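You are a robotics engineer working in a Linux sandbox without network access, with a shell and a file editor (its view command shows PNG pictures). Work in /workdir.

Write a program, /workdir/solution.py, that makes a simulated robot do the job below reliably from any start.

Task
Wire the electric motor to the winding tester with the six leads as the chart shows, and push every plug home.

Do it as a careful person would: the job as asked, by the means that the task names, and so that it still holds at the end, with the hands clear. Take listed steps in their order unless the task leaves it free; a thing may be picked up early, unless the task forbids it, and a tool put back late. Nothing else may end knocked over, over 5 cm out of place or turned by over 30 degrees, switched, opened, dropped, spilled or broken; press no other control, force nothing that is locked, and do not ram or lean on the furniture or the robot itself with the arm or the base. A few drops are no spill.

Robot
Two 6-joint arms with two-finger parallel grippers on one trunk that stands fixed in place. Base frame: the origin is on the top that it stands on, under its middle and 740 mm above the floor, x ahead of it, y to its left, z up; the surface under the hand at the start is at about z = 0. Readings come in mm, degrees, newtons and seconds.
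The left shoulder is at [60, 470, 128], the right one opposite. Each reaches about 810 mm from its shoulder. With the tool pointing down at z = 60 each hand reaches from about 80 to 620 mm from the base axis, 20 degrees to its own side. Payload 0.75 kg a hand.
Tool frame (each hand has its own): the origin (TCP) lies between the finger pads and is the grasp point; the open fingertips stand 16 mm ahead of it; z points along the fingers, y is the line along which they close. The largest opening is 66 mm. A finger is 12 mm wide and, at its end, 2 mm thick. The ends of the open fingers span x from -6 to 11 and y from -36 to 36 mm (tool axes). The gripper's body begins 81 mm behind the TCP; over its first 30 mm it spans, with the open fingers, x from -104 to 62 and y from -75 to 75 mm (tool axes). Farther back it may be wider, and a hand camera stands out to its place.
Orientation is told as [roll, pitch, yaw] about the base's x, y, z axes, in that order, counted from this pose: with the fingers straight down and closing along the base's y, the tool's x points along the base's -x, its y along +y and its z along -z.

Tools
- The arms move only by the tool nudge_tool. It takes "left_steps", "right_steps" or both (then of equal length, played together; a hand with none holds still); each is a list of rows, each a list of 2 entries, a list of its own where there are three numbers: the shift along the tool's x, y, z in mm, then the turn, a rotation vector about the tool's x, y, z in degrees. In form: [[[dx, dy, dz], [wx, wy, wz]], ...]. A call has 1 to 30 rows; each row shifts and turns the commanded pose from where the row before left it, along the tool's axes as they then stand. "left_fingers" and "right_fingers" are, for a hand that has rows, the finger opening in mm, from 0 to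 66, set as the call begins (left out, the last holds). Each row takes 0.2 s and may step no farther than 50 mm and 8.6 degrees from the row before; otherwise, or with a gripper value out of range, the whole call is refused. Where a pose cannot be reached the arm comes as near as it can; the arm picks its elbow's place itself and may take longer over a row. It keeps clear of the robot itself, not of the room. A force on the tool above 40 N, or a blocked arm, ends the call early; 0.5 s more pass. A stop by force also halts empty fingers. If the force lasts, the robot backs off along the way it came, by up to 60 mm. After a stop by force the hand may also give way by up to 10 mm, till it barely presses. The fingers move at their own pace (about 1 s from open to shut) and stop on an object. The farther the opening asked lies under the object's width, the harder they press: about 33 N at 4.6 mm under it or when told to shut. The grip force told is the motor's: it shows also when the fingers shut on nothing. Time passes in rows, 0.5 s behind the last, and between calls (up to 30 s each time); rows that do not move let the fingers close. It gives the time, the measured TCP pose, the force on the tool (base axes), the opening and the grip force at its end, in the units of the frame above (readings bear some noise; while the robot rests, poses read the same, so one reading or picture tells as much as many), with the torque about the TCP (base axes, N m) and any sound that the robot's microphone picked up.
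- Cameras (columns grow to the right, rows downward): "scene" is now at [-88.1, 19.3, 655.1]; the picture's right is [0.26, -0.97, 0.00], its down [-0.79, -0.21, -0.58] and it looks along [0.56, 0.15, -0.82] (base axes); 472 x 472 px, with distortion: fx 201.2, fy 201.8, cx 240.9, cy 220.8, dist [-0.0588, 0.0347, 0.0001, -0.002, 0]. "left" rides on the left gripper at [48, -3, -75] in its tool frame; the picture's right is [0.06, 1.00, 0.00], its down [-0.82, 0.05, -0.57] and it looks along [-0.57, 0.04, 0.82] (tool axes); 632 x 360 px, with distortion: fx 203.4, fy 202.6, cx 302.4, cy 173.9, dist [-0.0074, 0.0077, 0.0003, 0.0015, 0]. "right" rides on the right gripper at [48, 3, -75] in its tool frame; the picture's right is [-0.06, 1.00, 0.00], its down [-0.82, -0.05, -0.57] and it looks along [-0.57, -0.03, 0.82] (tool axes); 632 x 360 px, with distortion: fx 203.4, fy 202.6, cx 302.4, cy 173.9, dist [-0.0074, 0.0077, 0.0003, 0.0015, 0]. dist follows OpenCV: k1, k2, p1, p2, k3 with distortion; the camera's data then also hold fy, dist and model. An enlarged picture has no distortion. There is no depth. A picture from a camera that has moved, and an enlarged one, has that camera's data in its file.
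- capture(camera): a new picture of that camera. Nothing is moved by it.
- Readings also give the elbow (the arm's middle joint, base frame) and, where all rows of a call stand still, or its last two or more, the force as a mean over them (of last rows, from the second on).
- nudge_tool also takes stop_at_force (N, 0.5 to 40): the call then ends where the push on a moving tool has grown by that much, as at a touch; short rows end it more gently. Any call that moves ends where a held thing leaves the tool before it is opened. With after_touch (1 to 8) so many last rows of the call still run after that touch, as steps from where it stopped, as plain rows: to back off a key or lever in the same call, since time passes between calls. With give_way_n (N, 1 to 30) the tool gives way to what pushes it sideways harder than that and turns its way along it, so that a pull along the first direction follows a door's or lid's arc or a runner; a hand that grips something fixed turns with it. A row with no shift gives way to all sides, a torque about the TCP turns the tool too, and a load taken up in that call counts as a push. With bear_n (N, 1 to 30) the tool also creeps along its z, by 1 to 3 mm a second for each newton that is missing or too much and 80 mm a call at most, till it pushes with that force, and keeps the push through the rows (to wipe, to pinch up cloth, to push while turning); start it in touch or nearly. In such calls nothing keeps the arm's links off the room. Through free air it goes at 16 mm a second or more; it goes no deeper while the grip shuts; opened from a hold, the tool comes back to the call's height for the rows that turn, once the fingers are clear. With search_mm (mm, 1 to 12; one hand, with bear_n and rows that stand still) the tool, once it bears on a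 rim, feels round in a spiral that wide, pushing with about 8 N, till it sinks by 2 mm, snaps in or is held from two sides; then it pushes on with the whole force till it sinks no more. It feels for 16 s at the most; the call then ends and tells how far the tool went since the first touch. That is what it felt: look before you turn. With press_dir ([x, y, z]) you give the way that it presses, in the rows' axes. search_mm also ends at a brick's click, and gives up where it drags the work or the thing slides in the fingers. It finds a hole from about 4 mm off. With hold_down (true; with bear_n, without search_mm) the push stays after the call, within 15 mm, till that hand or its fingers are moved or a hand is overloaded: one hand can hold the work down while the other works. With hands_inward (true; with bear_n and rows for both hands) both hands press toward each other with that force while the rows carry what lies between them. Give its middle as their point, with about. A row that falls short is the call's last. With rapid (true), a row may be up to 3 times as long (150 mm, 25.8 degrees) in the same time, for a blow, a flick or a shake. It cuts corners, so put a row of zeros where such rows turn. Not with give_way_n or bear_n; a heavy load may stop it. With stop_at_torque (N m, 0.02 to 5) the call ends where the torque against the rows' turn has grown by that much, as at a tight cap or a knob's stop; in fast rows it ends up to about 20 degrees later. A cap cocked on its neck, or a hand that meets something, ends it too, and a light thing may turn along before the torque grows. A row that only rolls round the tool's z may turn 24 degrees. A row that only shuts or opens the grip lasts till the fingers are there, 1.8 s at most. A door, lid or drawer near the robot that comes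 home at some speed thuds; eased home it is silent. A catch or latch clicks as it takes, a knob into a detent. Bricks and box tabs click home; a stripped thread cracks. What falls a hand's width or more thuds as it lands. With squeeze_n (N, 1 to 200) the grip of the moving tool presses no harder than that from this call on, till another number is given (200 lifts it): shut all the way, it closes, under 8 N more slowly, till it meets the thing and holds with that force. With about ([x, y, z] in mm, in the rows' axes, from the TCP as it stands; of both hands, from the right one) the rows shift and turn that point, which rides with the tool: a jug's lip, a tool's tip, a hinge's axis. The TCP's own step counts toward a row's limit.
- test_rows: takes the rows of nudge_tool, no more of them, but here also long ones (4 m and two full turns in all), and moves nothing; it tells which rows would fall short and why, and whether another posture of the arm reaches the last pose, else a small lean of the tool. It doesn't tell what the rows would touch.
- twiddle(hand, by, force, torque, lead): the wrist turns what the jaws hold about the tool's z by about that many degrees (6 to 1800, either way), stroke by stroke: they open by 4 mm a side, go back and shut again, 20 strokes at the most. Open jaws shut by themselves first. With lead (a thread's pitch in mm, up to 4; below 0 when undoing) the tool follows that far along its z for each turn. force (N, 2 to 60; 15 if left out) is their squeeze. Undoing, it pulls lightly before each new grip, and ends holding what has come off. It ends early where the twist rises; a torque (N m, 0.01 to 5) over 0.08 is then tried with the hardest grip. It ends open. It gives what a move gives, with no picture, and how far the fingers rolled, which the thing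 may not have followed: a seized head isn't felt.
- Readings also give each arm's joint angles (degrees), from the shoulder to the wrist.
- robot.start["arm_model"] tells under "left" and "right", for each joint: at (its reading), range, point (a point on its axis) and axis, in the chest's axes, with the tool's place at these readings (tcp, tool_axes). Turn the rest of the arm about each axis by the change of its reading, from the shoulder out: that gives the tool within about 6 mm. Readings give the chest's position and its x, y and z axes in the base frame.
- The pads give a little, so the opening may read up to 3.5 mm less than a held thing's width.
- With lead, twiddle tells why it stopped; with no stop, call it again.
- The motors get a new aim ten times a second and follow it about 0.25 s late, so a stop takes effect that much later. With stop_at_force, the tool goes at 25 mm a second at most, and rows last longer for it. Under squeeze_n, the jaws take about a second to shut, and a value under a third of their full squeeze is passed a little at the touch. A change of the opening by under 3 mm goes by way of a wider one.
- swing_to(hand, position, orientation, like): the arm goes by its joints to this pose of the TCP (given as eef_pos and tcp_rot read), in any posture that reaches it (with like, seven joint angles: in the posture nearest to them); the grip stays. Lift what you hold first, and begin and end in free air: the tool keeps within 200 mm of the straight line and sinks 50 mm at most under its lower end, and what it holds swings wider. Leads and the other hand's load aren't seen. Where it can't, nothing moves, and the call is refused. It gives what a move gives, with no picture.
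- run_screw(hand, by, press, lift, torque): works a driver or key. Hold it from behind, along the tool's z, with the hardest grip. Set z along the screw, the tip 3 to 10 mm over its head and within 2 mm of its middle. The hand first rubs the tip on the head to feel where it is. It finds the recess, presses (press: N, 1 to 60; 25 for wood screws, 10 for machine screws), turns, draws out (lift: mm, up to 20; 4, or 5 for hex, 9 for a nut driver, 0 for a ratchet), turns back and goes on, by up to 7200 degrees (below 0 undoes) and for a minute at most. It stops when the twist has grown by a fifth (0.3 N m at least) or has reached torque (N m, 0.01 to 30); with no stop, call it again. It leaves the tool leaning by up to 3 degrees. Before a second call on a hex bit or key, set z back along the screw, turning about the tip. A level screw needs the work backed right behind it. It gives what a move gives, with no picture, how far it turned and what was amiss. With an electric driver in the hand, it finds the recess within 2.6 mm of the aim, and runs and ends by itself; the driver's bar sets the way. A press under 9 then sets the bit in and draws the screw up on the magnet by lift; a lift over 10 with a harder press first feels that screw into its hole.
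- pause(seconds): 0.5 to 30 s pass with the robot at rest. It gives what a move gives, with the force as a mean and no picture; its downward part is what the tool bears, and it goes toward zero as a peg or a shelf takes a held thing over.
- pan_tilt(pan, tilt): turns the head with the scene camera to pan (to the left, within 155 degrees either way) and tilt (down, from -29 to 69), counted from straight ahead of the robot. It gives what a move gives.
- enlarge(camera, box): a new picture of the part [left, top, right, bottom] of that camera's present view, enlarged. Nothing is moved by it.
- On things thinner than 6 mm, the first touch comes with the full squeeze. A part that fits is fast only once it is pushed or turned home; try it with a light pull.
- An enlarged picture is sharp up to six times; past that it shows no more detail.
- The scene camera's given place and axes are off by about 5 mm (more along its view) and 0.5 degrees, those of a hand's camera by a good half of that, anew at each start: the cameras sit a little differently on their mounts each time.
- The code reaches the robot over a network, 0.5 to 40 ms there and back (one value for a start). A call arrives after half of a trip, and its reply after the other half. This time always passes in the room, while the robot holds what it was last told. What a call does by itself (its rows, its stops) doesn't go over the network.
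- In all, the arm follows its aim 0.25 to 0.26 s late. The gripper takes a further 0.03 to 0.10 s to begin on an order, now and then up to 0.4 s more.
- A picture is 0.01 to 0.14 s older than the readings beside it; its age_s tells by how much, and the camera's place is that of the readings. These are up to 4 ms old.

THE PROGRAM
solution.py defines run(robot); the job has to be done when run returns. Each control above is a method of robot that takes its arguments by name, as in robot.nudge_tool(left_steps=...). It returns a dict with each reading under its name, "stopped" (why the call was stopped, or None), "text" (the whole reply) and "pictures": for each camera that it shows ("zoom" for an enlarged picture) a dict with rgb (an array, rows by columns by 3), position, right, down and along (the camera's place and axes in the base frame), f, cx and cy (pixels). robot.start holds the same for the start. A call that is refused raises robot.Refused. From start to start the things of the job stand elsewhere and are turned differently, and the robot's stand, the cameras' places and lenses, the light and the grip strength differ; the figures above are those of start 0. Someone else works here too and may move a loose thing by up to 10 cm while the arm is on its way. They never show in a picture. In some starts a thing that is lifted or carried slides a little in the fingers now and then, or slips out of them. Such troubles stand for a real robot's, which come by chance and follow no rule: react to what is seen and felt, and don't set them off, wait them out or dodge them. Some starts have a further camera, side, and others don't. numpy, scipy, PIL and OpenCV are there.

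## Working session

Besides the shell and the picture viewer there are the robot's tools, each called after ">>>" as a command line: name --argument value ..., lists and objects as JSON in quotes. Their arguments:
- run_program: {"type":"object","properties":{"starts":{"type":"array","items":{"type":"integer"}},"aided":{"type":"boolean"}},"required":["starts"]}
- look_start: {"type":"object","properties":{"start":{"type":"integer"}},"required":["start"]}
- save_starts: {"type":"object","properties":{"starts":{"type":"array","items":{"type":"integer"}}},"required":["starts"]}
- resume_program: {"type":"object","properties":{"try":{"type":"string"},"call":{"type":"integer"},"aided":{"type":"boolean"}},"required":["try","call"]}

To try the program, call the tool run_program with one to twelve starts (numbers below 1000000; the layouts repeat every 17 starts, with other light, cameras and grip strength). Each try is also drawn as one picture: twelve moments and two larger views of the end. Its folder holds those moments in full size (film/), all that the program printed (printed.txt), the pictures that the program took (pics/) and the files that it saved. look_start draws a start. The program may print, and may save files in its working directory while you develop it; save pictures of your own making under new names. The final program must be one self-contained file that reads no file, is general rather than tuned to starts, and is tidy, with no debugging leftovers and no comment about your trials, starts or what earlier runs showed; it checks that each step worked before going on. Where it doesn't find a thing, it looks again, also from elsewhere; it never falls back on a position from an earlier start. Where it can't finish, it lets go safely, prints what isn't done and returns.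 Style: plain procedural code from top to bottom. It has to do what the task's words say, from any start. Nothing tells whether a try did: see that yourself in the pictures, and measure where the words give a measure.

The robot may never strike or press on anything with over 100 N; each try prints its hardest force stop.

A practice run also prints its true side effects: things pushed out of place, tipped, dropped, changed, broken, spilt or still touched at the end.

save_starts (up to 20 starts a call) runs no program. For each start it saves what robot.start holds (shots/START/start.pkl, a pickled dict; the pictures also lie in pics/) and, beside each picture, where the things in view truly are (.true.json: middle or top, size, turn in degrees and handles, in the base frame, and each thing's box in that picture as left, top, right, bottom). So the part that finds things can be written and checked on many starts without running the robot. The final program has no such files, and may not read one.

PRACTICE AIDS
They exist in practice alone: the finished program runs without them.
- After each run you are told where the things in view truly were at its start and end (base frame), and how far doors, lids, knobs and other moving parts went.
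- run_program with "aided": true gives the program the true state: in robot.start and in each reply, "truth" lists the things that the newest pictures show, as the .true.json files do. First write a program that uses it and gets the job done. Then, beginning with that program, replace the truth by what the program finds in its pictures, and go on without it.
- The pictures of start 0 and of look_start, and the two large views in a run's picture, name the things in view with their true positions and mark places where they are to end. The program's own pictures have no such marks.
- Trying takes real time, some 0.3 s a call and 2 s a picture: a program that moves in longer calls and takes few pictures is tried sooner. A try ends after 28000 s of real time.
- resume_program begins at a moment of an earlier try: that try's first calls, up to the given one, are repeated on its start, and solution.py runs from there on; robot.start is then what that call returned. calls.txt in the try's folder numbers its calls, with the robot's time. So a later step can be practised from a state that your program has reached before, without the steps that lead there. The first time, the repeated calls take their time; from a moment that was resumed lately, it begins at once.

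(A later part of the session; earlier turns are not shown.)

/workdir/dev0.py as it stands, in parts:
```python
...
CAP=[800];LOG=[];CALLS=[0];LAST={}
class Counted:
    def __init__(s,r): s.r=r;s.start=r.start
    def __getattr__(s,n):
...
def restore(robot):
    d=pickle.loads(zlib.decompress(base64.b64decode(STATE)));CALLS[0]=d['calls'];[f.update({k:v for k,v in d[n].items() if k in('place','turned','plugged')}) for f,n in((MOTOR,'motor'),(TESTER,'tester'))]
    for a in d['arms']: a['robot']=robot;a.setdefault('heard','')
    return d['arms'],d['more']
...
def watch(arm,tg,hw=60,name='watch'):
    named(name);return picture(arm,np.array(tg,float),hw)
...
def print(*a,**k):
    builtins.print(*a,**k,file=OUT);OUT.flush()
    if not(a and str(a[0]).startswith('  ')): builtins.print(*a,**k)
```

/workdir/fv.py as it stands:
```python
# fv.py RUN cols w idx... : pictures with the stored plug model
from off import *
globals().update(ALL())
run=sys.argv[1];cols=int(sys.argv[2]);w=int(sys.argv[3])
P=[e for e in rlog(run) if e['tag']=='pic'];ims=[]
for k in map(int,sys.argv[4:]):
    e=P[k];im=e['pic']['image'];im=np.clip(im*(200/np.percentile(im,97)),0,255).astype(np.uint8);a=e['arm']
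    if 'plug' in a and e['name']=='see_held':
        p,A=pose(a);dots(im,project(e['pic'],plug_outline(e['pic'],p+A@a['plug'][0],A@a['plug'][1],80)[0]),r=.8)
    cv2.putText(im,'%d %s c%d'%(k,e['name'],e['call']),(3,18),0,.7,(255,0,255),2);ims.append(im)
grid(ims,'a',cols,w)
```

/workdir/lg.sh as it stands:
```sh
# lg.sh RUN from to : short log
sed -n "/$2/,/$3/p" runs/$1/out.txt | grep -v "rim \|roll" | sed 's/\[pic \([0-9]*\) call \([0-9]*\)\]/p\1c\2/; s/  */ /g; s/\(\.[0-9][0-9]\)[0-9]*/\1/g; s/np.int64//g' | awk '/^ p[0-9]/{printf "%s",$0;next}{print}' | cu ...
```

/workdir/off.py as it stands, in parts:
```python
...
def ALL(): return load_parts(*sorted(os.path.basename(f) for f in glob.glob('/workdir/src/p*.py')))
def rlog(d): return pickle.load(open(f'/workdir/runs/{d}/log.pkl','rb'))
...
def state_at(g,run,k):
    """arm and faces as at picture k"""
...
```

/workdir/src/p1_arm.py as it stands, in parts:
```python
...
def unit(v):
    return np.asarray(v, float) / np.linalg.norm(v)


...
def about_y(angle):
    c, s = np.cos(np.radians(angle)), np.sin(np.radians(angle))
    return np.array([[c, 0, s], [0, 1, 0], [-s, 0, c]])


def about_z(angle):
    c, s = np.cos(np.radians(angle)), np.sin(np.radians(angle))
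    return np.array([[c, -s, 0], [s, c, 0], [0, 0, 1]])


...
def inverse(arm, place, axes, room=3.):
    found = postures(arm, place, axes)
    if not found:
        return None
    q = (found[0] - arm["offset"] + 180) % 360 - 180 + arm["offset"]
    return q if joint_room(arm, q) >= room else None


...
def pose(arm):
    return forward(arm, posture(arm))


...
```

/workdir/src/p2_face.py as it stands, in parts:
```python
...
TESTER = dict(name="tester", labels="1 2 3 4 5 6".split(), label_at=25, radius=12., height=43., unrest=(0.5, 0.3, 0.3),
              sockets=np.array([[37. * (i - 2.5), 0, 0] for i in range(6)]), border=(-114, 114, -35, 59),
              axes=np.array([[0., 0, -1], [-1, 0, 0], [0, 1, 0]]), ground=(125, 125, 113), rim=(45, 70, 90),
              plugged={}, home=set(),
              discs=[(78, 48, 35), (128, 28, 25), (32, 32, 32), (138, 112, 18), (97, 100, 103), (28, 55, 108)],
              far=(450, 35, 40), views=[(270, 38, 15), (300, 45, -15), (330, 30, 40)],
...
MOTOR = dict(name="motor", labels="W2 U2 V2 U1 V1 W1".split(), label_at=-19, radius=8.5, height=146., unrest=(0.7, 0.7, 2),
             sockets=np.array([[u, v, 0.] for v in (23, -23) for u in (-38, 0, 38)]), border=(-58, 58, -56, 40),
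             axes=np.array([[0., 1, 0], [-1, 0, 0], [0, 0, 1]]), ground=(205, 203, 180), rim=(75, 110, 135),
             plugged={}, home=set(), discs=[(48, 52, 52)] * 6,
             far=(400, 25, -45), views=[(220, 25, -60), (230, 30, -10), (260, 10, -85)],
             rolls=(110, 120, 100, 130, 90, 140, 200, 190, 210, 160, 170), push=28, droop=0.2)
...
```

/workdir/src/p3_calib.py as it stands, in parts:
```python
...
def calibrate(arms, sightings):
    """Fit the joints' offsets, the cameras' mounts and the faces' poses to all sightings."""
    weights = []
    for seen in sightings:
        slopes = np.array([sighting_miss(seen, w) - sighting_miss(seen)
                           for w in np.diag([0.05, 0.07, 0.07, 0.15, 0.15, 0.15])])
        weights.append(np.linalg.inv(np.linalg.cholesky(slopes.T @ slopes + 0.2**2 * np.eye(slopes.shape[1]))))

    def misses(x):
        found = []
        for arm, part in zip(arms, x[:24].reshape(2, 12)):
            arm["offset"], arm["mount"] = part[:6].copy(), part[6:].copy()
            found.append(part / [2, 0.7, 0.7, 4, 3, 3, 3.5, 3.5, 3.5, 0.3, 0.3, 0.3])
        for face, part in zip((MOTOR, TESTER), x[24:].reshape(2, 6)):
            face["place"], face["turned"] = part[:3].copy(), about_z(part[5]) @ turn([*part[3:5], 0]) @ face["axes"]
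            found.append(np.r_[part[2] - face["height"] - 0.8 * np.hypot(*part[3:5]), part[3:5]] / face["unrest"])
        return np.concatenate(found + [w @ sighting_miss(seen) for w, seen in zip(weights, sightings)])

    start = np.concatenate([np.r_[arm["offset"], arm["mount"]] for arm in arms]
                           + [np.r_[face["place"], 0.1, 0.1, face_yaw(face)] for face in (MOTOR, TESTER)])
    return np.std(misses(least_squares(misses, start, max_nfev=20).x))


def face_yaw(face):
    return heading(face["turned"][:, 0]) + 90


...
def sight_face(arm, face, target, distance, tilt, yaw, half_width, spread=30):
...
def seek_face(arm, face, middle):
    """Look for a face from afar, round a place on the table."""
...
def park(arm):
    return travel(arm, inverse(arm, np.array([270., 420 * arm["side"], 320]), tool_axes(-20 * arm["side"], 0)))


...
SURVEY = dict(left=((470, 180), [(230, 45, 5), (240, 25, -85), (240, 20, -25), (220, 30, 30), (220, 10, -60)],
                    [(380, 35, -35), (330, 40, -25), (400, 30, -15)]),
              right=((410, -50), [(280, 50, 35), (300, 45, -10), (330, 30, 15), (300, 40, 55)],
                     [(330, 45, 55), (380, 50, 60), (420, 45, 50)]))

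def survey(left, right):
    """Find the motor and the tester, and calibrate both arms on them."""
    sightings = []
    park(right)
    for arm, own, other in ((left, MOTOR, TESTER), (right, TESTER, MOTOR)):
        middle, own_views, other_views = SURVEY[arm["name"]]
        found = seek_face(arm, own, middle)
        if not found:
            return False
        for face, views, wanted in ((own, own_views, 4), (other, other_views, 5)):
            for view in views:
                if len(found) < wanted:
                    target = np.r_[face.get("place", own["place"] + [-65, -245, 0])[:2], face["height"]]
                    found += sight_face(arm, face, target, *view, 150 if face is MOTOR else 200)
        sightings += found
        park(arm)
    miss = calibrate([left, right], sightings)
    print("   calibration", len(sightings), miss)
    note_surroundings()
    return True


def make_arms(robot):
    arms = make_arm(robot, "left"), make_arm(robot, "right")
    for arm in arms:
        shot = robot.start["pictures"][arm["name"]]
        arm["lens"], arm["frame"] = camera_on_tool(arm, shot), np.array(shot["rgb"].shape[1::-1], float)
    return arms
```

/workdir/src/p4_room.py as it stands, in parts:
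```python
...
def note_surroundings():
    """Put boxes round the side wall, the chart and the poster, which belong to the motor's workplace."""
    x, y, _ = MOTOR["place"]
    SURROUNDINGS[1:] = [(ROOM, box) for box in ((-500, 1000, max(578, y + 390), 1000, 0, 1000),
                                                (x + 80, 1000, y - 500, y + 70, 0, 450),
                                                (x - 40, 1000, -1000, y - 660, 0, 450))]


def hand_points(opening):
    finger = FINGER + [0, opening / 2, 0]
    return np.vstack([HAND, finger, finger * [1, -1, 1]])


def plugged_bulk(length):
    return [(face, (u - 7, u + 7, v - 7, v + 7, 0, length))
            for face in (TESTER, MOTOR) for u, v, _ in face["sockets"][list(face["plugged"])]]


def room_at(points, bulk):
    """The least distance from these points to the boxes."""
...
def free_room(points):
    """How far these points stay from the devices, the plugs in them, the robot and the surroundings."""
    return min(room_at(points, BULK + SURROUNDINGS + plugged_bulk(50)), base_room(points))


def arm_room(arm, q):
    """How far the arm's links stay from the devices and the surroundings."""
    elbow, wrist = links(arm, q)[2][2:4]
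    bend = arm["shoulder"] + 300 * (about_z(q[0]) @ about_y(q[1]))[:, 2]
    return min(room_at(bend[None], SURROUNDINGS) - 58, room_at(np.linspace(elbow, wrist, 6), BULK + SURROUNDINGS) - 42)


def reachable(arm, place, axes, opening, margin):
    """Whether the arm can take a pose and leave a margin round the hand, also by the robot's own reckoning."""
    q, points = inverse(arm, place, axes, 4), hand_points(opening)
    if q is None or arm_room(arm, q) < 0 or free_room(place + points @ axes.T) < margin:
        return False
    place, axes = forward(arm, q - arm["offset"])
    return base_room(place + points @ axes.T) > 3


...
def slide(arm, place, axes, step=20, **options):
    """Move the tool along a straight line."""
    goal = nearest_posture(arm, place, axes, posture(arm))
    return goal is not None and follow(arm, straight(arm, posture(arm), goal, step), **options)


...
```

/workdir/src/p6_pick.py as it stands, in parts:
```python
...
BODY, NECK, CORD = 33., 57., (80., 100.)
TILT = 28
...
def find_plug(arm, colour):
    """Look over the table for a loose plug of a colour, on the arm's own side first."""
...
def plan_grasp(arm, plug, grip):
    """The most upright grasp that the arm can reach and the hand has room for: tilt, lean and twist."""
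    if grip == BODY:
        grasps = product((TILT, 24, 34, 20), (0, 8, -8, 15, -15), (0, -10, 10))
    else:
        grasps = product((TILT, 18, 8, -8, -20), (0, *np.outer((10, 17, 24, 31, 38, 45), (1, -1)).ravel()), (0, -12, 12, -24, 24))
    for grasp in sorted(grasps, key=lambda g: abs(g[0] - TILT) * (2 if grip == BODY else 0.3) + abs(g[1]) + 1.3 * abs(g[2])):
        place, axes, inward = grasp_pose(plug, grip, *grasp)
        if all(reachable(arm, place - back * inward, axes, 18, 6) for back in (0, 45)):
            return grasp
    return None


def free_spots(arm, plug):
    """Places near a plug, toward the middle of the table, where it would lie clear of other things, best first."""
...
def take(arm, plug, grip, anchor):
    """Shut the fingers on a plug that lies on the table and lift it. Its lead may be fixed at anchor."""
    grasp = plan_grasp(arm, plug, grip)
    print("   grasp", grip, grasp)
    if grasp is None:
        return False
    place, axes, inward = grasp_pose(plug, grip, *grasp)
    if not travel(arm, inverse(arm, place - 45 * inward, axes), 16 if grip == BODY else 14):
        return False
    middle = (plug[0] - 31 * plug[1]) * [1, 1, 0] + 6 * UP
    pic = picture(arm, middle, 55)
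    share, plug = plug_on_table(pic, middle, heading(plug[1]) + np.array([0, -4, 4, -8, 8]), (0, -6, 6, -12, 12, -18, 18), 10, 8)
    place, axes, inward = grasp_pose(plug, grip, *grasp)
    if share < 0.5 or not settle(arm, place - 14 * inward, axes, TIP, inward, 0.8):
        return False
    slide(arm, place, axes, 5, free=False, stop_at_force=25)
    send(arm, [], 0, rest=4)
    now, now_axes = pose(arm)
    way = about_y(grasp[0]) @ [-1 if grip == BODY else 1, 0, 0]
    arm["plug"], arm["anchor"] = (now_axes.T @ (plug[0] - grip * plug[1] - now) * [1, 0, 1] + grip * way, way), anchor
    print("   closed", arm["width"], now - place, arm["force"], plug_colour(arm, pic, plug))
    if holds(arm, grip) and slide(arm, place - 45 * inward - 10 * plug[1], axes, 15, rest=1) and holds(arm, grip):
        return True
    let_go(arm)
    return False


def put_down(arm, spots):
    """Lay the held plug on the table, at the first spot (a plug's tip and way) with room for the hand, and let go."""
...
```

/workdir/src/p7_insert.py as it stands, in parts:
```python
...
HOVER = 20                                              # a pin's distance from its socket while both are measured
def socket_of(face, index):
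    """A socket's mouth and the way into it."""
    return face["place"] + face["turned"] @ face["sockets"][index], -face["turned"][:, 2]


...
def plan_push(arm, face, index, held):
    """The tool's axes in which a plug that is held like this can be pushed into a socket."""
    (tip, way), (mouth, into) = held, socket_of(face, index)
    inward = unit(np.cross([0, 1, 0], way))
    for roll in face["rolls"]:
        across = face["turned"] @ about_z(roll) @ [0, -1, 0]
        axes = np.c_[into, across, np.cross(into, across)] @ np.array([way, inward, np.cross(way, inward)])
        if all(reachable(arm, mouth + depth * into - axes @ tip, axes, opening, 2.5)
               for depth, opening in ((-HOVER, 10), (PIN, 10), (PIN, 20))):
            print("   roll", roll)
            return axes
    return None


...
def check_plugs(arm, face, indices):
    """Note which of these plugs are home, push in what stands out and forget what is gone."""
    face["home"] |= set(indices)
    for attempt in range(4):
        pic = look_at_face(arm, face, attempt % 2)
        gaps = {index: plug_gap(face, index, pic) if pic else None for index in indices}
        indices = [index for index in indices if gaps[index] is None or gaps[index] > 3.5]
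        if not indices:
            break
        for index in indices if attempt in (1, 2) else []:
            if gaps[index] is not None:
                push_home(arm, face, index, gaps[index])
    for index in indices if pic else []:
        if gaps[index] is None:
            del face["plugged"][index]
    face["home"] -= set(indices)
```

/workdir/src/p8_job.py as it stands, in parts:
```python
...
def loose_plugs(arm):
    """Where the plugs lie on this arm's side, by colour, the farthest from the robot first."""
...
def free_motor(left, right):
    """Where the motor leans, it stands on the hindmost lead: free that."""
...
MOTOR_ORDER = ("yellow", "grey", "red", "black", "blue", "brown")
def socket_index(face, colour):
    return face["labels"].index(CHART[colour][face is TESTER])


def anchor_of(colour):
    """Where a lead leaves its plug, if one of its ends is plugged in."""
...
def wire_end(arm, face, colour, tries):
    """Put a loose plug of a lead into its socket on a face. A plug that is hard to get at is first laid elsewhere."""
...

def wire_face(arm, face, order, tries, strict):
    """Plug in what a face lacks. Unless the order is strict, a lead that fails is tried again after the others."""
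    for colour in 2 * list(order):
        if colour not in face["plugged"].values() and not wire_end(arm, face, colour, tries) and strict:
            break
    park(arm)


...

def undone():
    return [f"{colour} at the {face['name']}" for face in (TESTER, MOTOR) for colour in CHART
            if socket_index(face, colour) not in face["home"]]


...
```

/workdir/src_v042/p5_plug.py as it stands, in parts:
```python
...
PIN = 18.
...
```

```bash
cd /workdir && python - <<'E'
def sub(f,a,b,n=1):
    p=f;s=open(p).read();assert s.count(a)==n,(f,a,s.count(a));open(p,'w').write(s.replace(a,b))
sub('src/p7_insert.py','''    face["home"] |= set(indices)
    for attempt''','''    face["home"] -= set(indices)
    for attempt''')
sub('src/p7_insert.py','''        indices = [index for index in indices if gaps[index] is None or gaps[index] > 3.5]
''','''        face["home"] |= {index for index in indices if gaps[index] is not None and gaps[index] <= 3.5}
        indices = [index for index in indices if index not in face["home"]]
''')
sub('src/p7_insert.py','''            del face["plugged"][index]
    face["home"] -= set(indices)
''','''            del face["plugged"][index]
''')
sub('dev0.py','def __init__(s,r): s.r=r;s.start=r.start','def __init__(s,r): s.r=r;s.start=r.start;s.Refused=r.Refused')
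E
cat > e32.py <<'E'
def experiment(robot):
    (L,R),_=restore(robot);note_surroundings();CAP[0]=CALLS[0]+200
    print('yellow',wire_end(L,MOTOR,'yellow',iter(range(5))),CALLS[0])
    for c,grip in (('red',80.),('black',100.),('brown',100.)):
        plug=find_plug(L,c);ok=take(L,plug,grip,anchor_of(c));print(c,grip,ok,L['width'],plug)
        if ok:
            sp=free_spots(L,plug);watch(L,pose(L)[0],80);put_down(L,sp);print('wanted',sp[0],'got',find_plug(L,c))
    park(L)
E
python mk.py e32.py runs/043_start49/snap_m_yellow_358.pkl
```

```text
resume at call 358
```

>>> resume_program --try "043_start49" --call 358

```text
start 49: the program ran to its end; ended at 591 s after 91 calls; force stops 0; side effects: none; picture: runs/044_start49/film.png
truly, at the start (base frame, mm): grey lead middle [111.0, -11.0, 2.0]; grey plug middle [149.0, 268.0, 6.0], turned 171.0 degrees; grey plug middle [72.0, -289.0, 6.0], turned 171.0 degrees; red lead middle [199.0, 97.0, 2.0]; red plug middle [197.0, 378.0, 6.0], turned 179.0 degrees; red plug middle [201.0, -184.0, 6.0], turned 179.0 degrees; brown lead middle [238.0, 62.0, 2.0]; brown plug middle [239.0, 343.0, 6.0], turned 179.0 degrees; brown plug middle [239.0, -219.0, 6.0], turned 179.0 degrees; blue lead middle [267.0, 125.0, 2.0]; blue plug middle [267.0, 406.0, 6.0], turned 179.0 degrees; blue plug middle [269.0, -156.0, 6.0], turned 179.0 degrees; black lead middle [297.0, 28.0, 2.0]; black plug middle [297.0, 309.0, 6.0], turned 179.0 degrees; black plug middle [298.0, -253.0, 6.0], turned 179.0 degrees; yellow lead middle [366.0, 91.0, 2.0]
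truly, at the end (base frame, mm): grey lead middle [195.0, -5.0, 11.0]; grey plug middle [169.0, 245.0, 6.0], turned -6.0 degrees; grey plug middle [372.0, -110.0, 45.0], turned -94.0 degrees; red lead middle [195.0, 99.0, 11.0]; red plug middle [201.0, 336.0, 6.0], turned 163.0 degrees; red plug middle [378.0, 1.0, 45.0], turned -94.0 degrees; brown lead middle [223.0, 105.0, 12.0]; brown plug middle [237.0, 341.0, 6.0], turned -10.0 degrees; brown plug middle [382.0, 38.0, 45.0], turned -94.0 degrees; blue lead middle [258.0, 61.0, 8.0]; blue plug middle [267.0, 336.0, 6.0], turned -11.0 degrees; blue plug middle [370.0, -147.0, 45.0], turned -95.0 degrees; black lead middle [246.0, 85.0, 13.0]; black plug middle [305.0, 327.0, 6.0], turned -13.0 degrees; black plug middle [376.0, -36.0, 45.0], turned -94.0 degrees; yellow lead middle [341.0, 62.0, 92.0]
yellow True 433
red 80.0 False 14.0 (array([208.79, 367.31,   5.22]), array([ 0.2 ,  0.98, -0.03]))
black 100.0 False 13.6 (array([313.01, 357.69,   5.56]), array([ 0.22,  0.97, -0.02]))
brown 100.0 False 14.0 (array([243.88, 370.83,   7.35]), array([ 0.16,  0.98, -0.07]))
```

```bash
cd /workdir; cat runs/044_start49/out.txt | grep -v "rim \|push " | cut -c1-170 | tail -70
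```

```text
   closed 0.0 [-1.78  0.79  3.46] [ 0.3  0.4 -1. ] yellow
   == motor yellow 1
      [pic 3 call 371]
   candidate 0.32 [373.5 301.5   6. ] 48.0
      [pic 4 call 372]
   on table 0.37 0.99 [372.92 301.68   9.21] 49 -2
   on table 0.31 0.67 [369.43 297.39   6.14] -131 0
   grasp 100.0 (-20, np.int64(24), 0)
      [pic 5 call 375]
   on table 0.36 1.00 [370.86 301.51   7.09] 47 -3
    left hand: stopped in row 3 (left hand): the force on the tool changed by as much as was asked; the commanded pose now lies on the row's line, as far along as the too
   closed 0.0 [-0.91  1.83  2.18] [-0.4  2.8  0.2] yellow
   == motor yellow 2
      [pic 6 call 383]
   candidate 0.32 [373.5 301.5   6. ] 48.0
      [pic 7 call 384]
   on table 0.39 0.99 [372.75 301.4    9.14] 49 -3
   on table 0.35 0.64 [368.76 296.76   9.77] -130 -13
   grasp 80.0 (-20, np.int64(31), 12)
      [pic 8 call 387]
   on table 0.43 1.00 [369.36 301.49   7.66] 48 -3
   closed 2.4 [-0.37  0.43  0.12] [-3.   3.1  0.9] yellow
   == motor yellow 3
      [pic 9 call 398]
   candidate 0.37 [278.5 279.5   6. ] 60.0
      [pic 10 call 399]
   on table 0.45 0.96 [279.16 281.     5.85] 60 0
   on table 0.37 0.61 [276.23 275.78   5.86] -119 0
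   grasp 33.0 (28, 0, 0)
      [pic 11 call 401]
   on table 0.45 0.97 [276.4  278.38   7.7 ] 60 -2
   closed 11.2 [-0.58  0.48  0.13] [ 0.2 -1.   4.3] yellow
      [pic 12 call 407]
   held 0.89 [-23.57  -0.19  25.9 ] [-50.46  -0.79  27.13] [-24.15   0.    25.22]
   roll 110
   roll 110
      [pic 13 call 410]
   held 0.98 [-23.13  -0.14  24.88] [-50.74  -0.74  26.61] [-23.57  -0.19  25.9 ]
   socket 0.63 [-0.   0.2  0. ]
      [pic 14 call 433]
   face 1.00 of 0.83 [-0.21  0.1  -0.22] [ 0.07  0.01 -0.05]
   gap 0.52 [0. 0. 0.]
yellow True 433
      [pic 15 call 435]
   candidate 0.43 [202.5 335.5   6. ] 78.0
      [pic 16 call 436]
   on table 0.42 0.98 [202.48 336.97   6.02] 78 -1
   on table 0.33 0.59 [202.09 330.45   9.95] -106 -9
   grasp 80.0 (28, 0, 0)
      [pic 17 call 438]
   on table 0.08 0.38 [200.83 331.84   4.93] 77 6
red 80.0 False 14.0 (array([208.79, 367.31,   5.22]), array([ 0.2 ,  0.98, -0.03]))
      [pic 18 call 440]
   candidate 0.39 [306.5 327.5   6. ] 78.0
      [pic 19 call 441]
   on table 0.50 0.97 [306.16 327.47   6.31] 77 -1
   on table 0.42 0.61 [304.88 321.11   9.92] -104 -12
   grasp 100.0 (28, np.int64(10), 0)
      [pic 20 call 443]
   on table 0.02 0.05 [298.09 319.86  12.18] 81 -18
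black 100.0 False 13.6 (array([313.01, 357.69,   5.56]), array([ 0.22,  0.97, -0.02]))
      [pic 21 call 445]
   candidate 0.42 [238.5 339.5   6. ] 78.0
      [pic 22 call 446]
   on table 0.39 0.97 [238.8  340.34   9.66] 81 -4
   on table 0.32 0.62 [237.78 334.42  10.14] -100 4
   grasp 100.0 (28, 0, 0)
      [pic 23 call 448]
   on table 0.01 0.00 [236.2  331.01  10.16] 81 -12
brown 100.0 False 14.0 (array([243.88, 370.83,   7.35]), array([ 0.16,  0.98, -0.07]))
```

```bash
cd /workdir && cat runs/044_start49/out.txt | grep -v "rim \|push " | cut -c1-170 | head -12; python fv.py 044_start49 3 420 2 5 8 17 20 23
```

```text
   == motor yellow 0
      [pic 0 call 360]
   candidate 0.33 [368.5 304.5   6. ] 48.0
      [pic 1 call 361]
   on table 0.42 0.98 [367.65 304.65   9.11] 50 -2
   on table 0.33 0.66 [363.74 299.91   9.83] -128 -11
   grasp 57.0 (28, np.int64(45), 0)
      [pic 2 call 363]
   on table 0.26 1.00 [366.07 308.13   5.3 ] 52 2
    left hand: stopped in row 3 (left hand): the force on the tool changed by as much as was asked; the commanded pose now lies on the row's line, as far along as the too
   closed 0.0 [-1.78  0.79  3.46] [ 0.3  0.4 -1. ] yellow
   == motor yellow 1
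```

View /workdir/v/a.png

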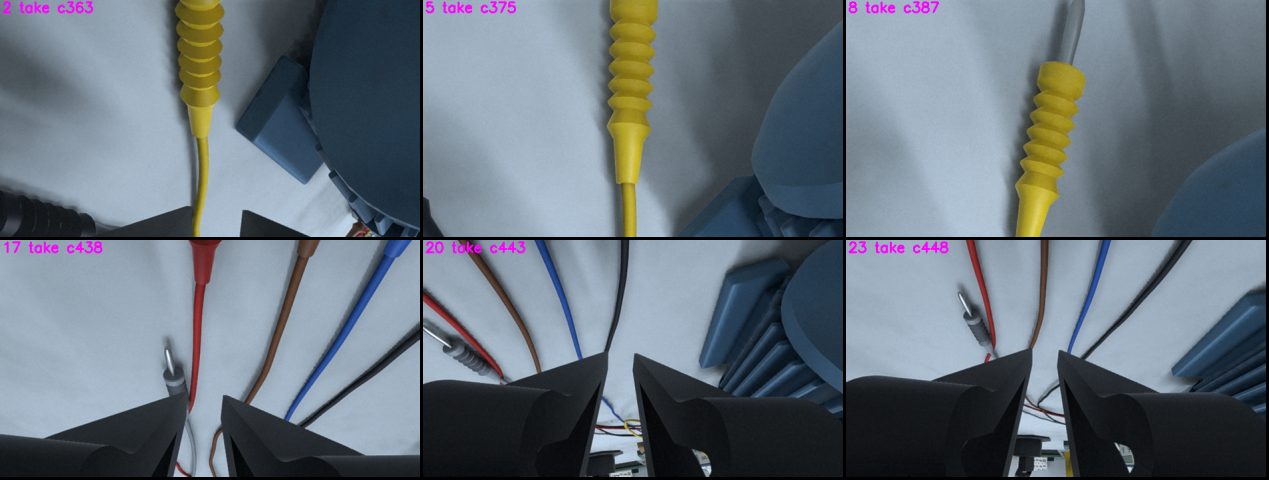

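```bash
cd /workdir && python - <<'E'
def sub(f,a,b,n=1):
    p=f;s=open(p).read();assert s.count(a)==n,(f,a,s.count(a));open(p,'w').write(s.replace(a,b))
sub('src/p6_pick.py','''        grasps = product((TILT, 18, 8, -8, -20), (0, *np.outer((10, 17, 24, 31, 38, 45), (1, -1)).ravel()), (0, -12, 12, -24, 24))''',
'''        grasps = product((TILT, 18, 8, -8, -20) if grip == NECK else (-8, -20),
                         (0, *np.outer((10, 17, 24, 31, 38, 45), (1, -1)).ravel()), (0, -12, 12, -24, 24))''')
sub('src/p6_pick.py','''    slide(arm, place, axes, 5, free=False, stop_at_force=25)
''','''    if not slide(arm, place, axes, 5, free=False, stop_at_force=25) and grip != BODY:
        slide(arm, place, axes, 5, fingers=9, free=False, stop_at_force=25)
''')
E
cat > e32.py <<'E'
def experiment(robot):
    (L,R),_=restore(robot);note_surroundings();CAP[0]=CALLS[0]+330
    for c,grip in (('red',80.),('brown',100.)):
        plug=find_plug(L,c);ok=take(L,plug,grip,anchor_of(c));print(c,grip,ok,L['width'],plug)
        if ok:
            sp=free_spots(L,plug);watch(L,pose(L)[0],80);put_down(L,sp);print('wanted',sp[0],'got',find_plug(L,c))
    for c in ('grey','red','black','yellow'):
        print(c,wire_end(L,MOTOR,c,iter(range(5))),CALLS[0])
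    check_plugs(L,MOTOR,list(MOTOR['plugged']));print(MOTOR['home'])
    park(L)
E
python mk.py e32.py runs/043_start49/snap_m_yellow_358.pkl
```

```text
resume at call 358
```

>>> resume_program --try "043_start49" --call 358

```text
start 49: the program ran to its end; ended at 638 s after 168 calls; force stops 0; side effects: none; picture: runs/045_start49/film.png
truly, at the start (base frame, mm): grey lead middle [111.0, -11.0, 2.0]; grey plug middle [149.0, 268.0, 6.0], turned 171.0 degrees; grey plug middle [72.0, -289.0, 6.0], turned 171.0 degrees; red lead middle [199.0, 97.0, 2.0]; red plug middle [197.0, 378.0, 6.0], turned 179.0 degrees; red plug middle [201.0, -184.0, 6.0], turned 179.0 degrees; brown lead middle [238.0, 62.0, 2.0]; brown plug middle [239.0, 343.0, 6.0], turned 179.0 degrees; brown plug middle [239.0, -219.0, 6.0], turned 179.0 degrees; blue lead middle [267.0, 125.0, 2.0]; blue plug middle [267.0, 406.0, 6.0], turned 179.0 degrees; blue plug middle [269.0, -156.0, 6.0], turned 179.0 degrees; black lead middle [297.0, 28.0, 2.0]; black plug middle [297.0, 309.0, 6.0], turned 179.0 degrees; black plug middle [298.0, -253.0, 6.0], turned 179.0 degrees; yellow lead middle [366.0, 91.0, 2.0]
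truly, at the end (base frame, mm): grey lead middle [169.0, -8.0, 10.0]; grey plug middle [133.0, 230.0, 6.0], turned -24.0 degrees; grey plug middle [372.0, -110.0, 45.0], turned -94.0 degrees; red lead middle [327.0, 126.0, 85.0]; red plug middle [451.0, 203.0, 159.0], turned -66.0 degrees; red plug middle [378.0, 1.0, 45.0], turned -94.0 degrees; brown lead middle [197.0, 109.0, 10.0]; brown plug middle [210.0, 332.0, 6.0], turned -26.0 degrees; brown plug middle [382.0, 38.0, 45.0], turned -95.0 degrees; blue lead middle [261.0, 57.0, 8.0]; blue plug middle [267.0, 332.0, 6.0], turned -5.0 degrees; blue plug middle [370.0, -147.0, 45.0], turned -95.0 degrees; black lead middle [311.0, 93.0, 78.0]; black plug middle [406.0, 202.0, 159.0], turned -33.0 degrees; black plug middle [376.0, -36.0, 45.0], turned -95.0 degrees; yellow lead middle [342.0, 111.0, 101.0]
red 80.0 True 2.4 (array([208.95, 366.47,   7.33]), array([ 0.19,  0.98, -0.06]))
wanted (array([144.95, 308.47,   6.  ]), array([0., 1., 0.])) got (array([175.01, 307.48,   3.75]), array([ 0.39,  0.9 , -0.19]))
brown 100.0 True 2.4 (array([242.83, 370.9 ,   7.81]), array([ 0.13,  0.99, -0.06]))
wanted (array([202.83, 352.9 ,   6.  ]), array([0., 1., 0.])) got (array([220.47, 359.6 ,   6.62]), array([ 0.32,  0.94, -0.1 ]))
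grey False 419
red True 453
black True 487
yellow True 523
{1, 2, 4}
```

```bash
cd /workdir; bash lg.sh 045_start49 "== motor grey" "== motor red" ; bash lg.sh 045_start49 "== motor yellow" "yellow True" | grep -v push; grep roll runs/045_start49/out.txt | uniq
```

```text
 == motor grey 0
 p12c396 candidate 0.20 [142.5 226.5 6. ] 246.0
 p13c397 on table 0.32 0.41 [139.17 227.25 10.5 ] -117 -11
 on table 0.32 0.76 [138.41 228.62 6.5 ] 59 0
 p14c399 p15c401 candidate 0.35 [ 93.5 116.5 6. ] 84.0
 p16c402 on table 0.22 0.25 [ 98.07 126.4 10.01] 75 -7
 on table 0.22 0.32 [ 93.41 101.61 9.93] -101 -8
 candidate 0.34 [90.5 88.5 6. ] 264.0
 p17c403 on table 0.23 0.27 [93.68 83.63 9.99] -88 -13
 on table 0.21 0.37 [ 93.34 106.48 10.17] 76 19
 candidate 0.21 [112.5 174.5 6. ] 66.0
 p18c404 on table 0.26 0.29 [118.45 177.43 5.96] 69 -2
 on table 0.26 0.35 [111.87 160.95 10.16] -119 -13
 p19c406 candidate 0.28 [ 16.5 373.5 6. ] 318.0
 p20c407 on table 0.14 0.20 [ 18.46 375.49 10.16] -36 13
 on table 0.12 0.24 [ 12.51 381.06 10.25] 137 -13
 candidate 0.21 [101.5 370.5 6. ] 6.0
 p21c408 on table 0.12 0.20 [ 96.31 370.9 10.03] 4 14
 on table 0.13 0.21 [ 87.41 370.64 10.36] 178 -10
 candidate 0.20 [303.5 344.5 6. ] 72.0
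 p22c409 on table 0.20 0.45 [302.4 326.16 10.19] 80 -12
 on table 0.18 0.44 [301.45 320.97 9.94] -99 15
 p23c411 candidate 0.49 [565.5 188.5 6. ] 30.0
 p24c412 on table 0.07 0.16 [561.29 185.15 10.16] 25 -13
 on table 0.08 0.09 [555.5 187.55 10.12] -147 15
 candidate 0.32 [566.5 159.5 6. ] 342.0
 p25c413 on table 0.11 0.25 [560.88 162.33 10.02] -12 -13
 on table 0.09 0.19 [556.86 162.94 10.3 ] 169 8
 candidate 0.28 [541.5 173.5 6. ] 210.0
 p26c414 on table 0.07 0.11 [556.47 186.06 10.18] -151 13
 on table 0.07 0.18 [560.88 183.26 10.1 ] 26 -15
 p27c416 candidate 0.46 [43.5 18.5 6. ] 318.0
 p28c417 on table 0.12 0.19 [43.14 23.46 10.09] -46 15
 on table 0.13 0.22 [36.86 30.74 10.09] 138 -14
 candidate 0.32 [49.5 -9.5 6. ] 276.0
 p29c418 on table 0.10 0.17 [51.4 -5.15 10.18] -78 15
 on table 0.08 0.13 [51.52 4.12 10.23] 94 -10
 candidate 0.31 [107.5 16.5 6. ] 120.0
 p30c419 on table 0.22 0.34 [116.31 15.21 10.03] 122 -12
 on table 0.20 0.34 [119.34 9.86 9.85] -55 15
grey False 419
 == motor red 0
 == motor yellow 0
 p43c489 candidate 0.37 [412.5 353.5 6. ] 36.0
 p44c490 on table 0.36 0.98 [410.57 351.93 9.15] 33 -2
 on table 0.29 0.63 [405.5 348.55 9.67] -147 1
 grasp 33.0 (20, -15, -10)
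 p45c492 on table 0.47 1.00 [406.97 353.76 7.12] 32 -2
 closed 11.2 [ 0.24 -0.57 -0.77] [-0.7 -0.6 5. ] yellow
 p46c497 held 0.97 [-28.05 0.31 23.14] [-54.28 -0. 18.36] [-27.33 0. 22.45]
 p47c501 held 0.94 [-28.33 0.41 22.97] [-54.46 0.13 17.82] [-28.05 0.31 23.14]
 socket 0.67 [0.6 0.8 0. ]
 p48c523 face 0.86 of 0.58 [0.2 0.04 0.14] [-0.01 0.01 0.05]
 gap 0.38 [ 0.5 0.5 -1.5]
yellow True 523
   roll 110
   roll 200
```

```bash
cd /workdir && python fv.py 045_start49 2 632 12 13 15 48
```

```text
(no output)
```

View /workdir/v/a.png

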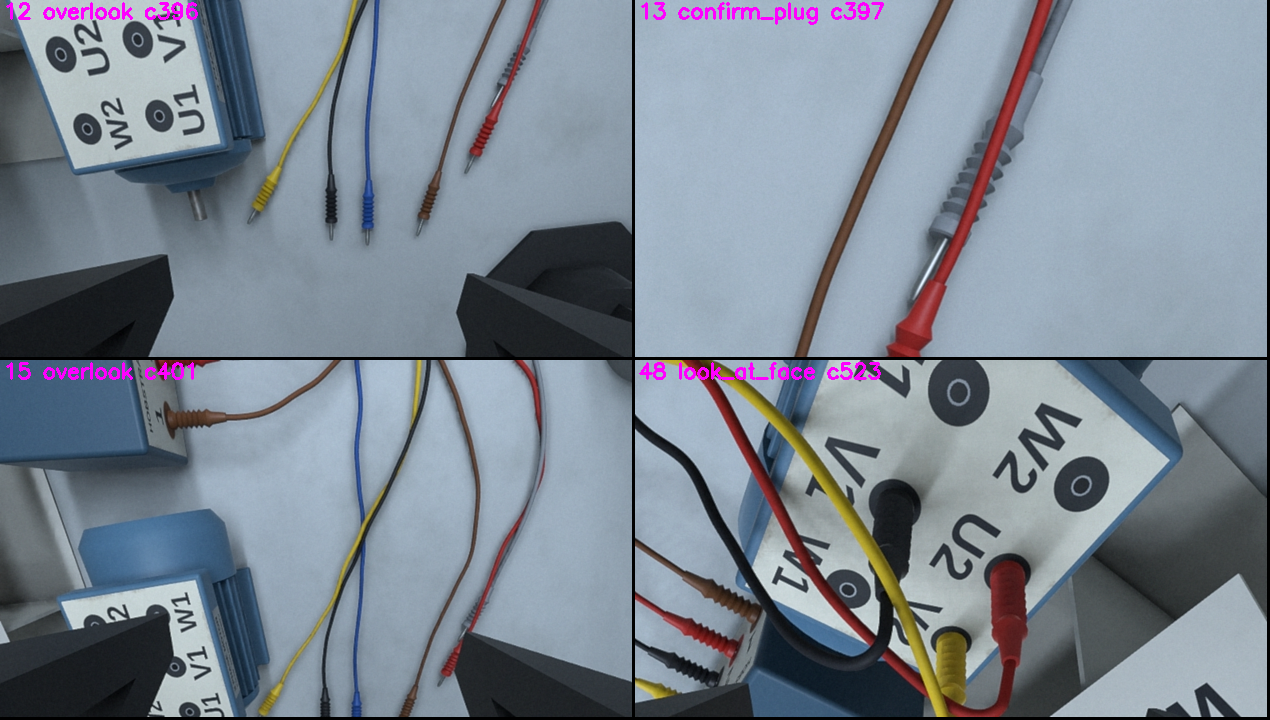

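```bash
cd /workdir && python - <<'E'
s=open('src/p8_job.py').read()
i=s.index('def wire_face');j=s.index('def undone')
s=s[:i]+'''def wire_face(arm, face, order, tries):
    """Plug in what a face lacks. A lead that fails is tried again after each other one that goes in."""
    while any(wire_end(arm, face, colour, tries) for colour in order if colour not in face["plugged"].values()):
        pass
    park(arm)


def wire(left, right):
    """Do the job, going over it again while anything is left undone."""
    if not survey(left, right):
        print("The motor or the tester was not found.")
        return
    free_motor(left, right)
    park(left)
    tester_order, tries = loose_plugs(right), iter(range(50))
    for _ in range(3):
        wire_face(right, TESTER, tester_order, tries)
        wire_face(left, MOTOR, MOTOR_ORDER, tries)
        for arm, face in ((right, TESTER), (left, MOTOR)):
            check_plugs(arm, face, list(face["plugged"]))
            park(arm)
        if not undone():
            return


'''+s[j:]
open('src/p8_job.py','w').write(s)
E
cat > feas3.py <<'E'
from off import *
g=ALL();globals().update(g);np.set_printoptions(precision=0,suppress=True,linewidth=200)
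g['print']=lambda *a:None
way=about_y(TILT)@[-1,0,0];held=(np.array([-24.3,0,26]),way);R=MOTOR['rolls'];RT=TESTER['rolls']
for run in sorted(os.path.basename(d) for d in glob.glob('runs/04[23]*')):
    P=[e for e in rlog(run) if e['tag']=='pic'];arms={e['hand']:e['arm'] for e in P}
    state_at(g,run,len(P)-1);out=[]
    for mode in ('order','all'):
      for k,c in enumerate(MOTOR_ORDER):
        i=socket_index(MOTOR,c)
        MOTOR['plugged']={socket_index(MOTOR,o):o for o in (MOTOR_ORDER[:k] if mode=='order' else MOTOR_ORDER) if o!=c}
        r=None
        for r_ in R:
            MOTOR['rolls']=(r_,)
            if plan_push(arms['left'],MOTOR,i,held) is not None: r=r_;break
        out.append(r)
      out.append('|')
    MOTOR['plugged']={}
    for i in range(6):
        TESTER['plugged']={k:'x' for k in range(6) if k!=i};r=None
        for r_ in RT:
            TESTER['rolls']=(r_,)
            if plan_push(arms['right'],TESTER,i,held) is not None: r=r_;break
        out.append(r)
    print(run,*out)
E
python feas3.py
```

```text
042_start33 110 110 110 110 110 110 | 190 200 None 200 110 110 | -15 -15 -15 -15 -15 -15
042_start36 110 110 110 110 110 110 | 190 200 None 200 110 110 | None -15 -15 -15 -15 -15
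042_start39 110 110 110 110 110 110 | 190 200 None 200 110 110 | -15 -15 -15 -15 -15 -15
042_start44 110 110 110 110 110 110 | 190 200 None 200 110 110 | -15 -15 -15 -15 -15 -15
043_start40 110 110 110 110 110 110 | 190 200 None 200 110 110 | -15 -15 -15 -15 -15 -15
043_start42 110 110 110 110 110 110 | 190 200 None 200 110 110 | -15 -15 -15 -15 -15 -15
043_start43 110 110 110 110 110 110 | 190 200 None 200 110 110 | -15 -15 -15 -15 -15 -15
043_start45 110 110 110 110 110 110 | 190 200 None 200 110 110 | -15 -15 -15 -15 -15 -15
043_start46 110 110 110 110 110 110 | 190 200 None 200 110 110 | -15 -15 -15 -15 -15 -15
043_start47 110 110 110 110 110 110 | 190 200 None 200 110 110 | -15 -15 -15 -15 -15 -15
043_start48 110 110 110 110 110 110 | 190 200 None 200 110 110 | -15 -15 -15 -15 -15 -15
043_start49 110 110 110 110 110 110 | 190 200 None 200 110 110 | -15 -15 -15 -15 -15 -15
```

```bash
cd /workdir && cat > t36.py <<'E'
from off import *
g=ALL();globals().update(g);np.set_printoptions(precision=1,suppress=True,linewidth=200)
way=about_y(TILT)@[-1,0,0];tip=np.array([-24.3,0,26])
for run in sorted(os.path.basename(d) for d in glob.glob('runs/04[23]*')):
    P=[e for e in rlog(run) if e['tag']=='pic'];arms={e['hand']:e['arm'] for e in P};arm=arms['right']
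    state_at(g,run,len(P)-1);print(run,TESTER['place'],round(face_yaw(TESTER)),MOTOR['place'])
    if TESTER['place'][1]<-10: continue
    for pl in ({},{k:'x' for k in range(6)}):
      for m in ({},{k:'x' for k in range(6)}):
        MOTOR['plugged']=m
        TESTER['plugged']={k:v for k,v in pl.items() if k};mouth,into=socket_of(TESTER,0);inward=unit(np.cross([0,1,0],way));out=[]
        for roll in TESTER['rolls']+(20,):
            across=TESTER['turned']@about_z(roll)@[0,-1,0]
            axes=np.c_[into,across,np.cross(into,across)]@np.array([way,inward,np.cross(way,inward)])
            r=[]
            for d,o in ((-HOVER,10),(PIN,10),(PIN,20)):
                place=mouth+d*into-axes@tip;q=inverse(arm,place,axes,4)
                r.append((np.nan,np.nan) if q is None else (free_room(place+hand_points(o)@axes.T),arm_room(arm,q)))
            out.append('%d:%s'%(roll,np.min(r,0).round()))
        print('  ',len(pl),len(m),*out)
E
python t36.py; grep -A12 "== tester brown" runs/042_start36/out.txt | grep -i "roll"; bash lg.sh 042_start36 "== tester brown" "== tester red" | head -20;  grep -A30 "== tester brown" runs/042_start36/out.txt | grep  "roll"
```

```text
042_start33 [335.5 -89.9  44.2] -4 [403.3 165.9 145.5]
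042_start36 [434.8  22.6  43.8] -2 [480.  273.6 146.6]
   0 0 -15:[nan nan] -22:[  8. 111.] -8:[nan nan] -30:[  8. 104.] 0:[nan nan] -38:[ 8. 94.] 10:[nan nan] -45:[nan nan] 20:[nan nan]
   0 6 -15:[nan nan] -22:[  8. 111.] -8:[nan nan] -30:[  8. 104.] 0:[nan nan] -38:[ 8. 94.] 10:[nan nan] -45:[nan nan] 20:[nan nan]
   6 0 -15:[nan nan] -22:[  2. 111.] -8:[nan nan] -30:[  1. 104.] 0:[nan nan] -38:[ 1. 94.] 10:[nan nan] -45:[nan nan] 20:[nan nan]
   6 6 -15:[nan nan] -22:[  2. 111.] -8:[nan nan] -30:[  1. 104.] 0:[nan nan] -38:[ 1. 94.] 10:[nan nan] -45:[nan nan] 20:[nan nan]
042_start39 [416.6 -75.1  43.4] -3 [509.3 168.1 145.7]
042_start44 [453.6 -82.8  43.3] 4 [513.  173.2 145.7]
043_start40 [377.9 -70.9  43.7] 0 [451.6 169.8 145.1]
043_start42 [ 449.8 -100.8   43.4] 2 [511.4 159.7 145.4]
043_start43 [428.6 -50.1  43.2] 0 [489.3 193.8 146.1]
043_start45 [431.2 -95.7  43.4] 0 [486.9 166.1 146.4]
043_start46 [452.4 -96.2  43.6] -5 [504.2 151.5 147.6]
043_start47 [442.9 -25.7  43.3] -10 [514.6 220.3 144.8]
043_start48 [452.4 -90.9  43.8] 3 [504.2 166.5 145.4]
043_start49 [390.5 -54.6  43.6] -4 [429.4 204.7 145. ]
 == tester brown 3
 p39c193 candidate 0.57 [ 285.5 -217.5 6. ] 270.0
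 p40c194 on table 0.49 0.97 [ 285.95 -219.01 9.51] -91 -3
 on table 0.33 0.54 [ 286. -212.97 9.93] 90 3
 grasp 33.0 (28, 0, 0)
 p41c196 on table 0.57 0.96 [ 284.81 -219.51 6.91] -90 -1
 closed 10.8 [-1.02 0.75 1.69] [-0.6 1.6 13.2] yellow
 p42c201 held 0.99 [-24.09 -0.71 27.12] [-50.73 -0.55 26.63] [-24.14 0. 26.98]
 p43c203 face 1.00 of 0.72 [-0.33 0.15 -0.02] [ 0.01 0. -0.08]
 p44c206 held 0.99 [-24.1 -0.8 27.11] [-50.78 -0.7 26.54] [-24.09 -0.71 27.12]
 socket 0.57 [-0.2 0.8 -0. ]
 push 0.0 [-1.26 1.19 -0.62] [ 0.03 0.81 -0.31] -3.61 
 push 0.6 [0.03 0.59 4.57] [ 0.04 1.27 -1.13] -6.88 
 push 2.6 [-0.11 0.37 11.2 ] [ 0.05 1.37 -1.75] -5.49 
 push 8.5 [-0.01 0.43 12.21] [ 0.05 1.45 -2.3 ] -15.21 
 push 11.0 [-0.04 0.66 16.28] [ 0.05 1.5 -2.64] -13.05 snap
 p45c226 face 1.00 of 0.82 [ 0.13 -0.14 -0.15] [-0.04 0.02 0.02]
 gap 0.48 [1. 1. 1.]
t brown 1 35
 snap t_red_226 at call 226
   roll -22
   roll -22
```

```bash
cd /workdir && python - <<'E'
def sub(f,a,b,n=1):
    p=f;s=open(p).read();assert s.count(a)==n,(f,a,s.count(a));open(p,'w').write(s.replace(a,b))
sub('src/p7_insert.py','    for roll in face["rolls"]:','    for margin, roll in product((2.5, 0), face["rolls"]):')
sub('src/p7_insert.py','axes, opening, 2.5)','axes, opening, margin)')
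E
cat >> t36.py <<'E'
state_at(g,'042_start36',60);arm=[e for e in rlog('042_start36') if e['tag']=='pic' and e['hand']=='right'][-1]['arm']
TESTER['plugged']={k:'x' for k in range(1,6)};mouth,into=socket_of(TESTER,0)
across=TESTER['turned']@about_z(-22)@[0,-1,0];axes=np.c_[into,across,np.cross(into,across)]@np.array([way,inward,np.cross(way,inward)])
H=hand_points(20);P=mouth+PIN*into-axes@tip+H@axes.T
d=np.array([room_at(p[None],plugged_bulk(50)) for p in P]);k=d.argsort()[:4];print(H[k],d[k],(P[k]-TESTER['place'])@TESTER['turned'])
E
python t36.py | tail -8; python feas3.py | head -3
```

```text
043_start49 [390.5 -54.6  43.6] -4 [429.4 204.7 145. ]
[[ 20. -23. -18.]
 [ -6. -17.   2.]
 [ 14. -17.   2.]
 [ 20. -10. -18.]] [ 2.2  9.5 13.  15.2] [[-64.4   8.1  41.8]
 [-72.    5.3   9.4]
 [-75.5  -3.4  27.1]
 [-76.5  13.   41.8]]
042_start33 110 110 110 110 110 110 | 200 200 None 200 110 110 | -15 -15 -15 -15 -15 -15
042_start36 110 110 110 110 110 110 | 200 200 None 200 110 110 | -22 -15 -15 -15 -15 -15
042_start39 110 110 110 110 110 110 | 200 200 None 200 110 110 | -15 -15 -15 -15 -15 -15
```

```bash
cd /workdir && python - <<'E'
s=open('src/p3_calib.py').read()
i=s.index('def survey');j=s.index('def make_arms')
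s=s[:i]+'''def sight_devices(arm, own, other):
    """Sightings of the face that an arm will work on, and one of the other face."""
    middle, own_views, other_views = SURVEY[arm["name"]]
    found = seek_face(arm, own, middle)
    for face, views, wanted in ((own, own_views, 4), (other, other_views, 5)):
        for view in views:
            if 0 < len(found) < wanted:
                target = np.r_[face.get("place", own["place"] + [-65, -245, 0])[:2], face["height"]]
                found += sight_face(arm, face, target, *view, 150 if face is MOTOR else 200)
    park(arm)
    return found


def survey(left, right):
    """Find the motor and the tester, and calibrate both arms on them. Sightings that disagree are taken anew."""
    park(right)
    for fewest, tolerance in ((4, 1.), (3, 1.5), (2, 3.)):
        for arm in (left, right):
            arm["offset"], arm["mount"] = np.zeros(6), np.zeros(6)
        sightings = sight_devices(left, MOTOR, TESTER), sight_devices(right, TESTER, MOTOR)
        if min(map(len, sightings)) >= fewest and calibrate([left, right], sum(sightings, [])) < tolerance:
            note_surroundings()
            return True
    return False


'''+s[j:]
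s=s.replace('''    """Fit the joints' offsets, the cameras' mounts and the faces' poses to all sightings."""''','''    """Fit the joints' offsets, the cameras' mounts and the faces' poses to all sightings.
    Gives how far these disagree, as a multiple of what is to be expected."""''')
s=s.replace('''    return np.std(misses(least_squares(misses, start, max_nfev=20).x))''','''    left_over = misses(least_squares(misses, start, max_nfev=20).x)
    print("   calibration", len(sightings), left_over.std())
    return left_over.std()''')
open('src/p3_calib.py','w').write(s)
E
cat > fin.py <<'E'
# builds the final solution.py: src without the development prints
import glob,re,ast
src=''.join(open(f).read() for f in sorted(glob.glob('/workdir/src/p*.py')))
src=''.join(l for l in src.splitlines(True) if not re.match(r'\s*print\("   ',l))
tree=ast.parse(src);open('/workdir/solution.py','w').write(src)
loads={n.id for n in ast.walk(tree) if isinstance(n,ast.Name) and isinstance(n.ctx,ast.Load)}
for n in tree.body:
    names=[n.name] if isinstance(n,ast.FunctionDef) else [m.id for m in ast.walk(n) if isinstance(m,ast.Name) and isinstance(m.ctx,ast.Store)] if isinstance(n,ast.Assign) else [a.asname or a.name for a in n.names] if isinstance(n,(ast.Import,ast.ImportFrom)) else []
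    for x in names:
        if x not in loads and x!='run': print('unused global',x)
    if isinstance(n,ast.FunctionDef):
        L={m.id for m in ast.walk(n) if isinstance(m,ast.Name) and isinstance(m.ctx,ast.Load)}
        S={m.id for m in ast.walk(n) if isinstance(m,ast.Name) and isinstance(m.ctx,ast.Store)}|{a.arg for a in ast.walk(n) if isinstance(a,ast.arg)}
        if S-L-{'_'}: print('unused in',n.name,S-L-{'_'})
keys=set(re.findall(r'(\w+)=',src))
print(len(src.splitlines()),'lines; longer than 125:',[i+1 for i,l in enumerate(src.splitlines()) if len(l)>125]);print([l.strip() for l in src.splitlines() if 'print(' in l])
E
python fin.py; grep -n '"reply"\|"heard"\|"plan"\|"frame"' solution.py | cut -c1-120
```

```text
unused in find_plug {'score'}
unused in find_socket {'agree'}
unused in push_home {'depth'}
1375 lines; longer than 125: [695, 784, 797, 935, 969, 1032, 1045, 1066]
['print("The motor or the tester was not found.")', 'print("Stopped, as the robot refused a call:", refusal)', 'print("Not plugged home: " + ", ".join(undone()) if undone() else "All six leads are plugged home at both ends.")']
137:    arm["heard"] += str(reply.get("heard", ""))
138:    arm["reply"] = reply
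233:    size = arm["frame"]
498:        arm["lens"], arm["frame"] = camera_on_tool(arm, shot), np.array(shot["rgb"].shape[1::-1], float)
858:            arm["plan"] = table_map(arm, picture(arm, target, 290), target, (640, 480), 1.)
859:            return arm["plan"]
910:    shades, free, corner = arm["plan"]
1094:    arm["heard"] = ""
1098:        if depth >= goal or stalled == 2 or "snap" in arm["heard"] or not holds(arm):
1150:        if "snap" in arm["heard"] or depth > PIN - 2 or depth > 8 and not holds(arm):
```

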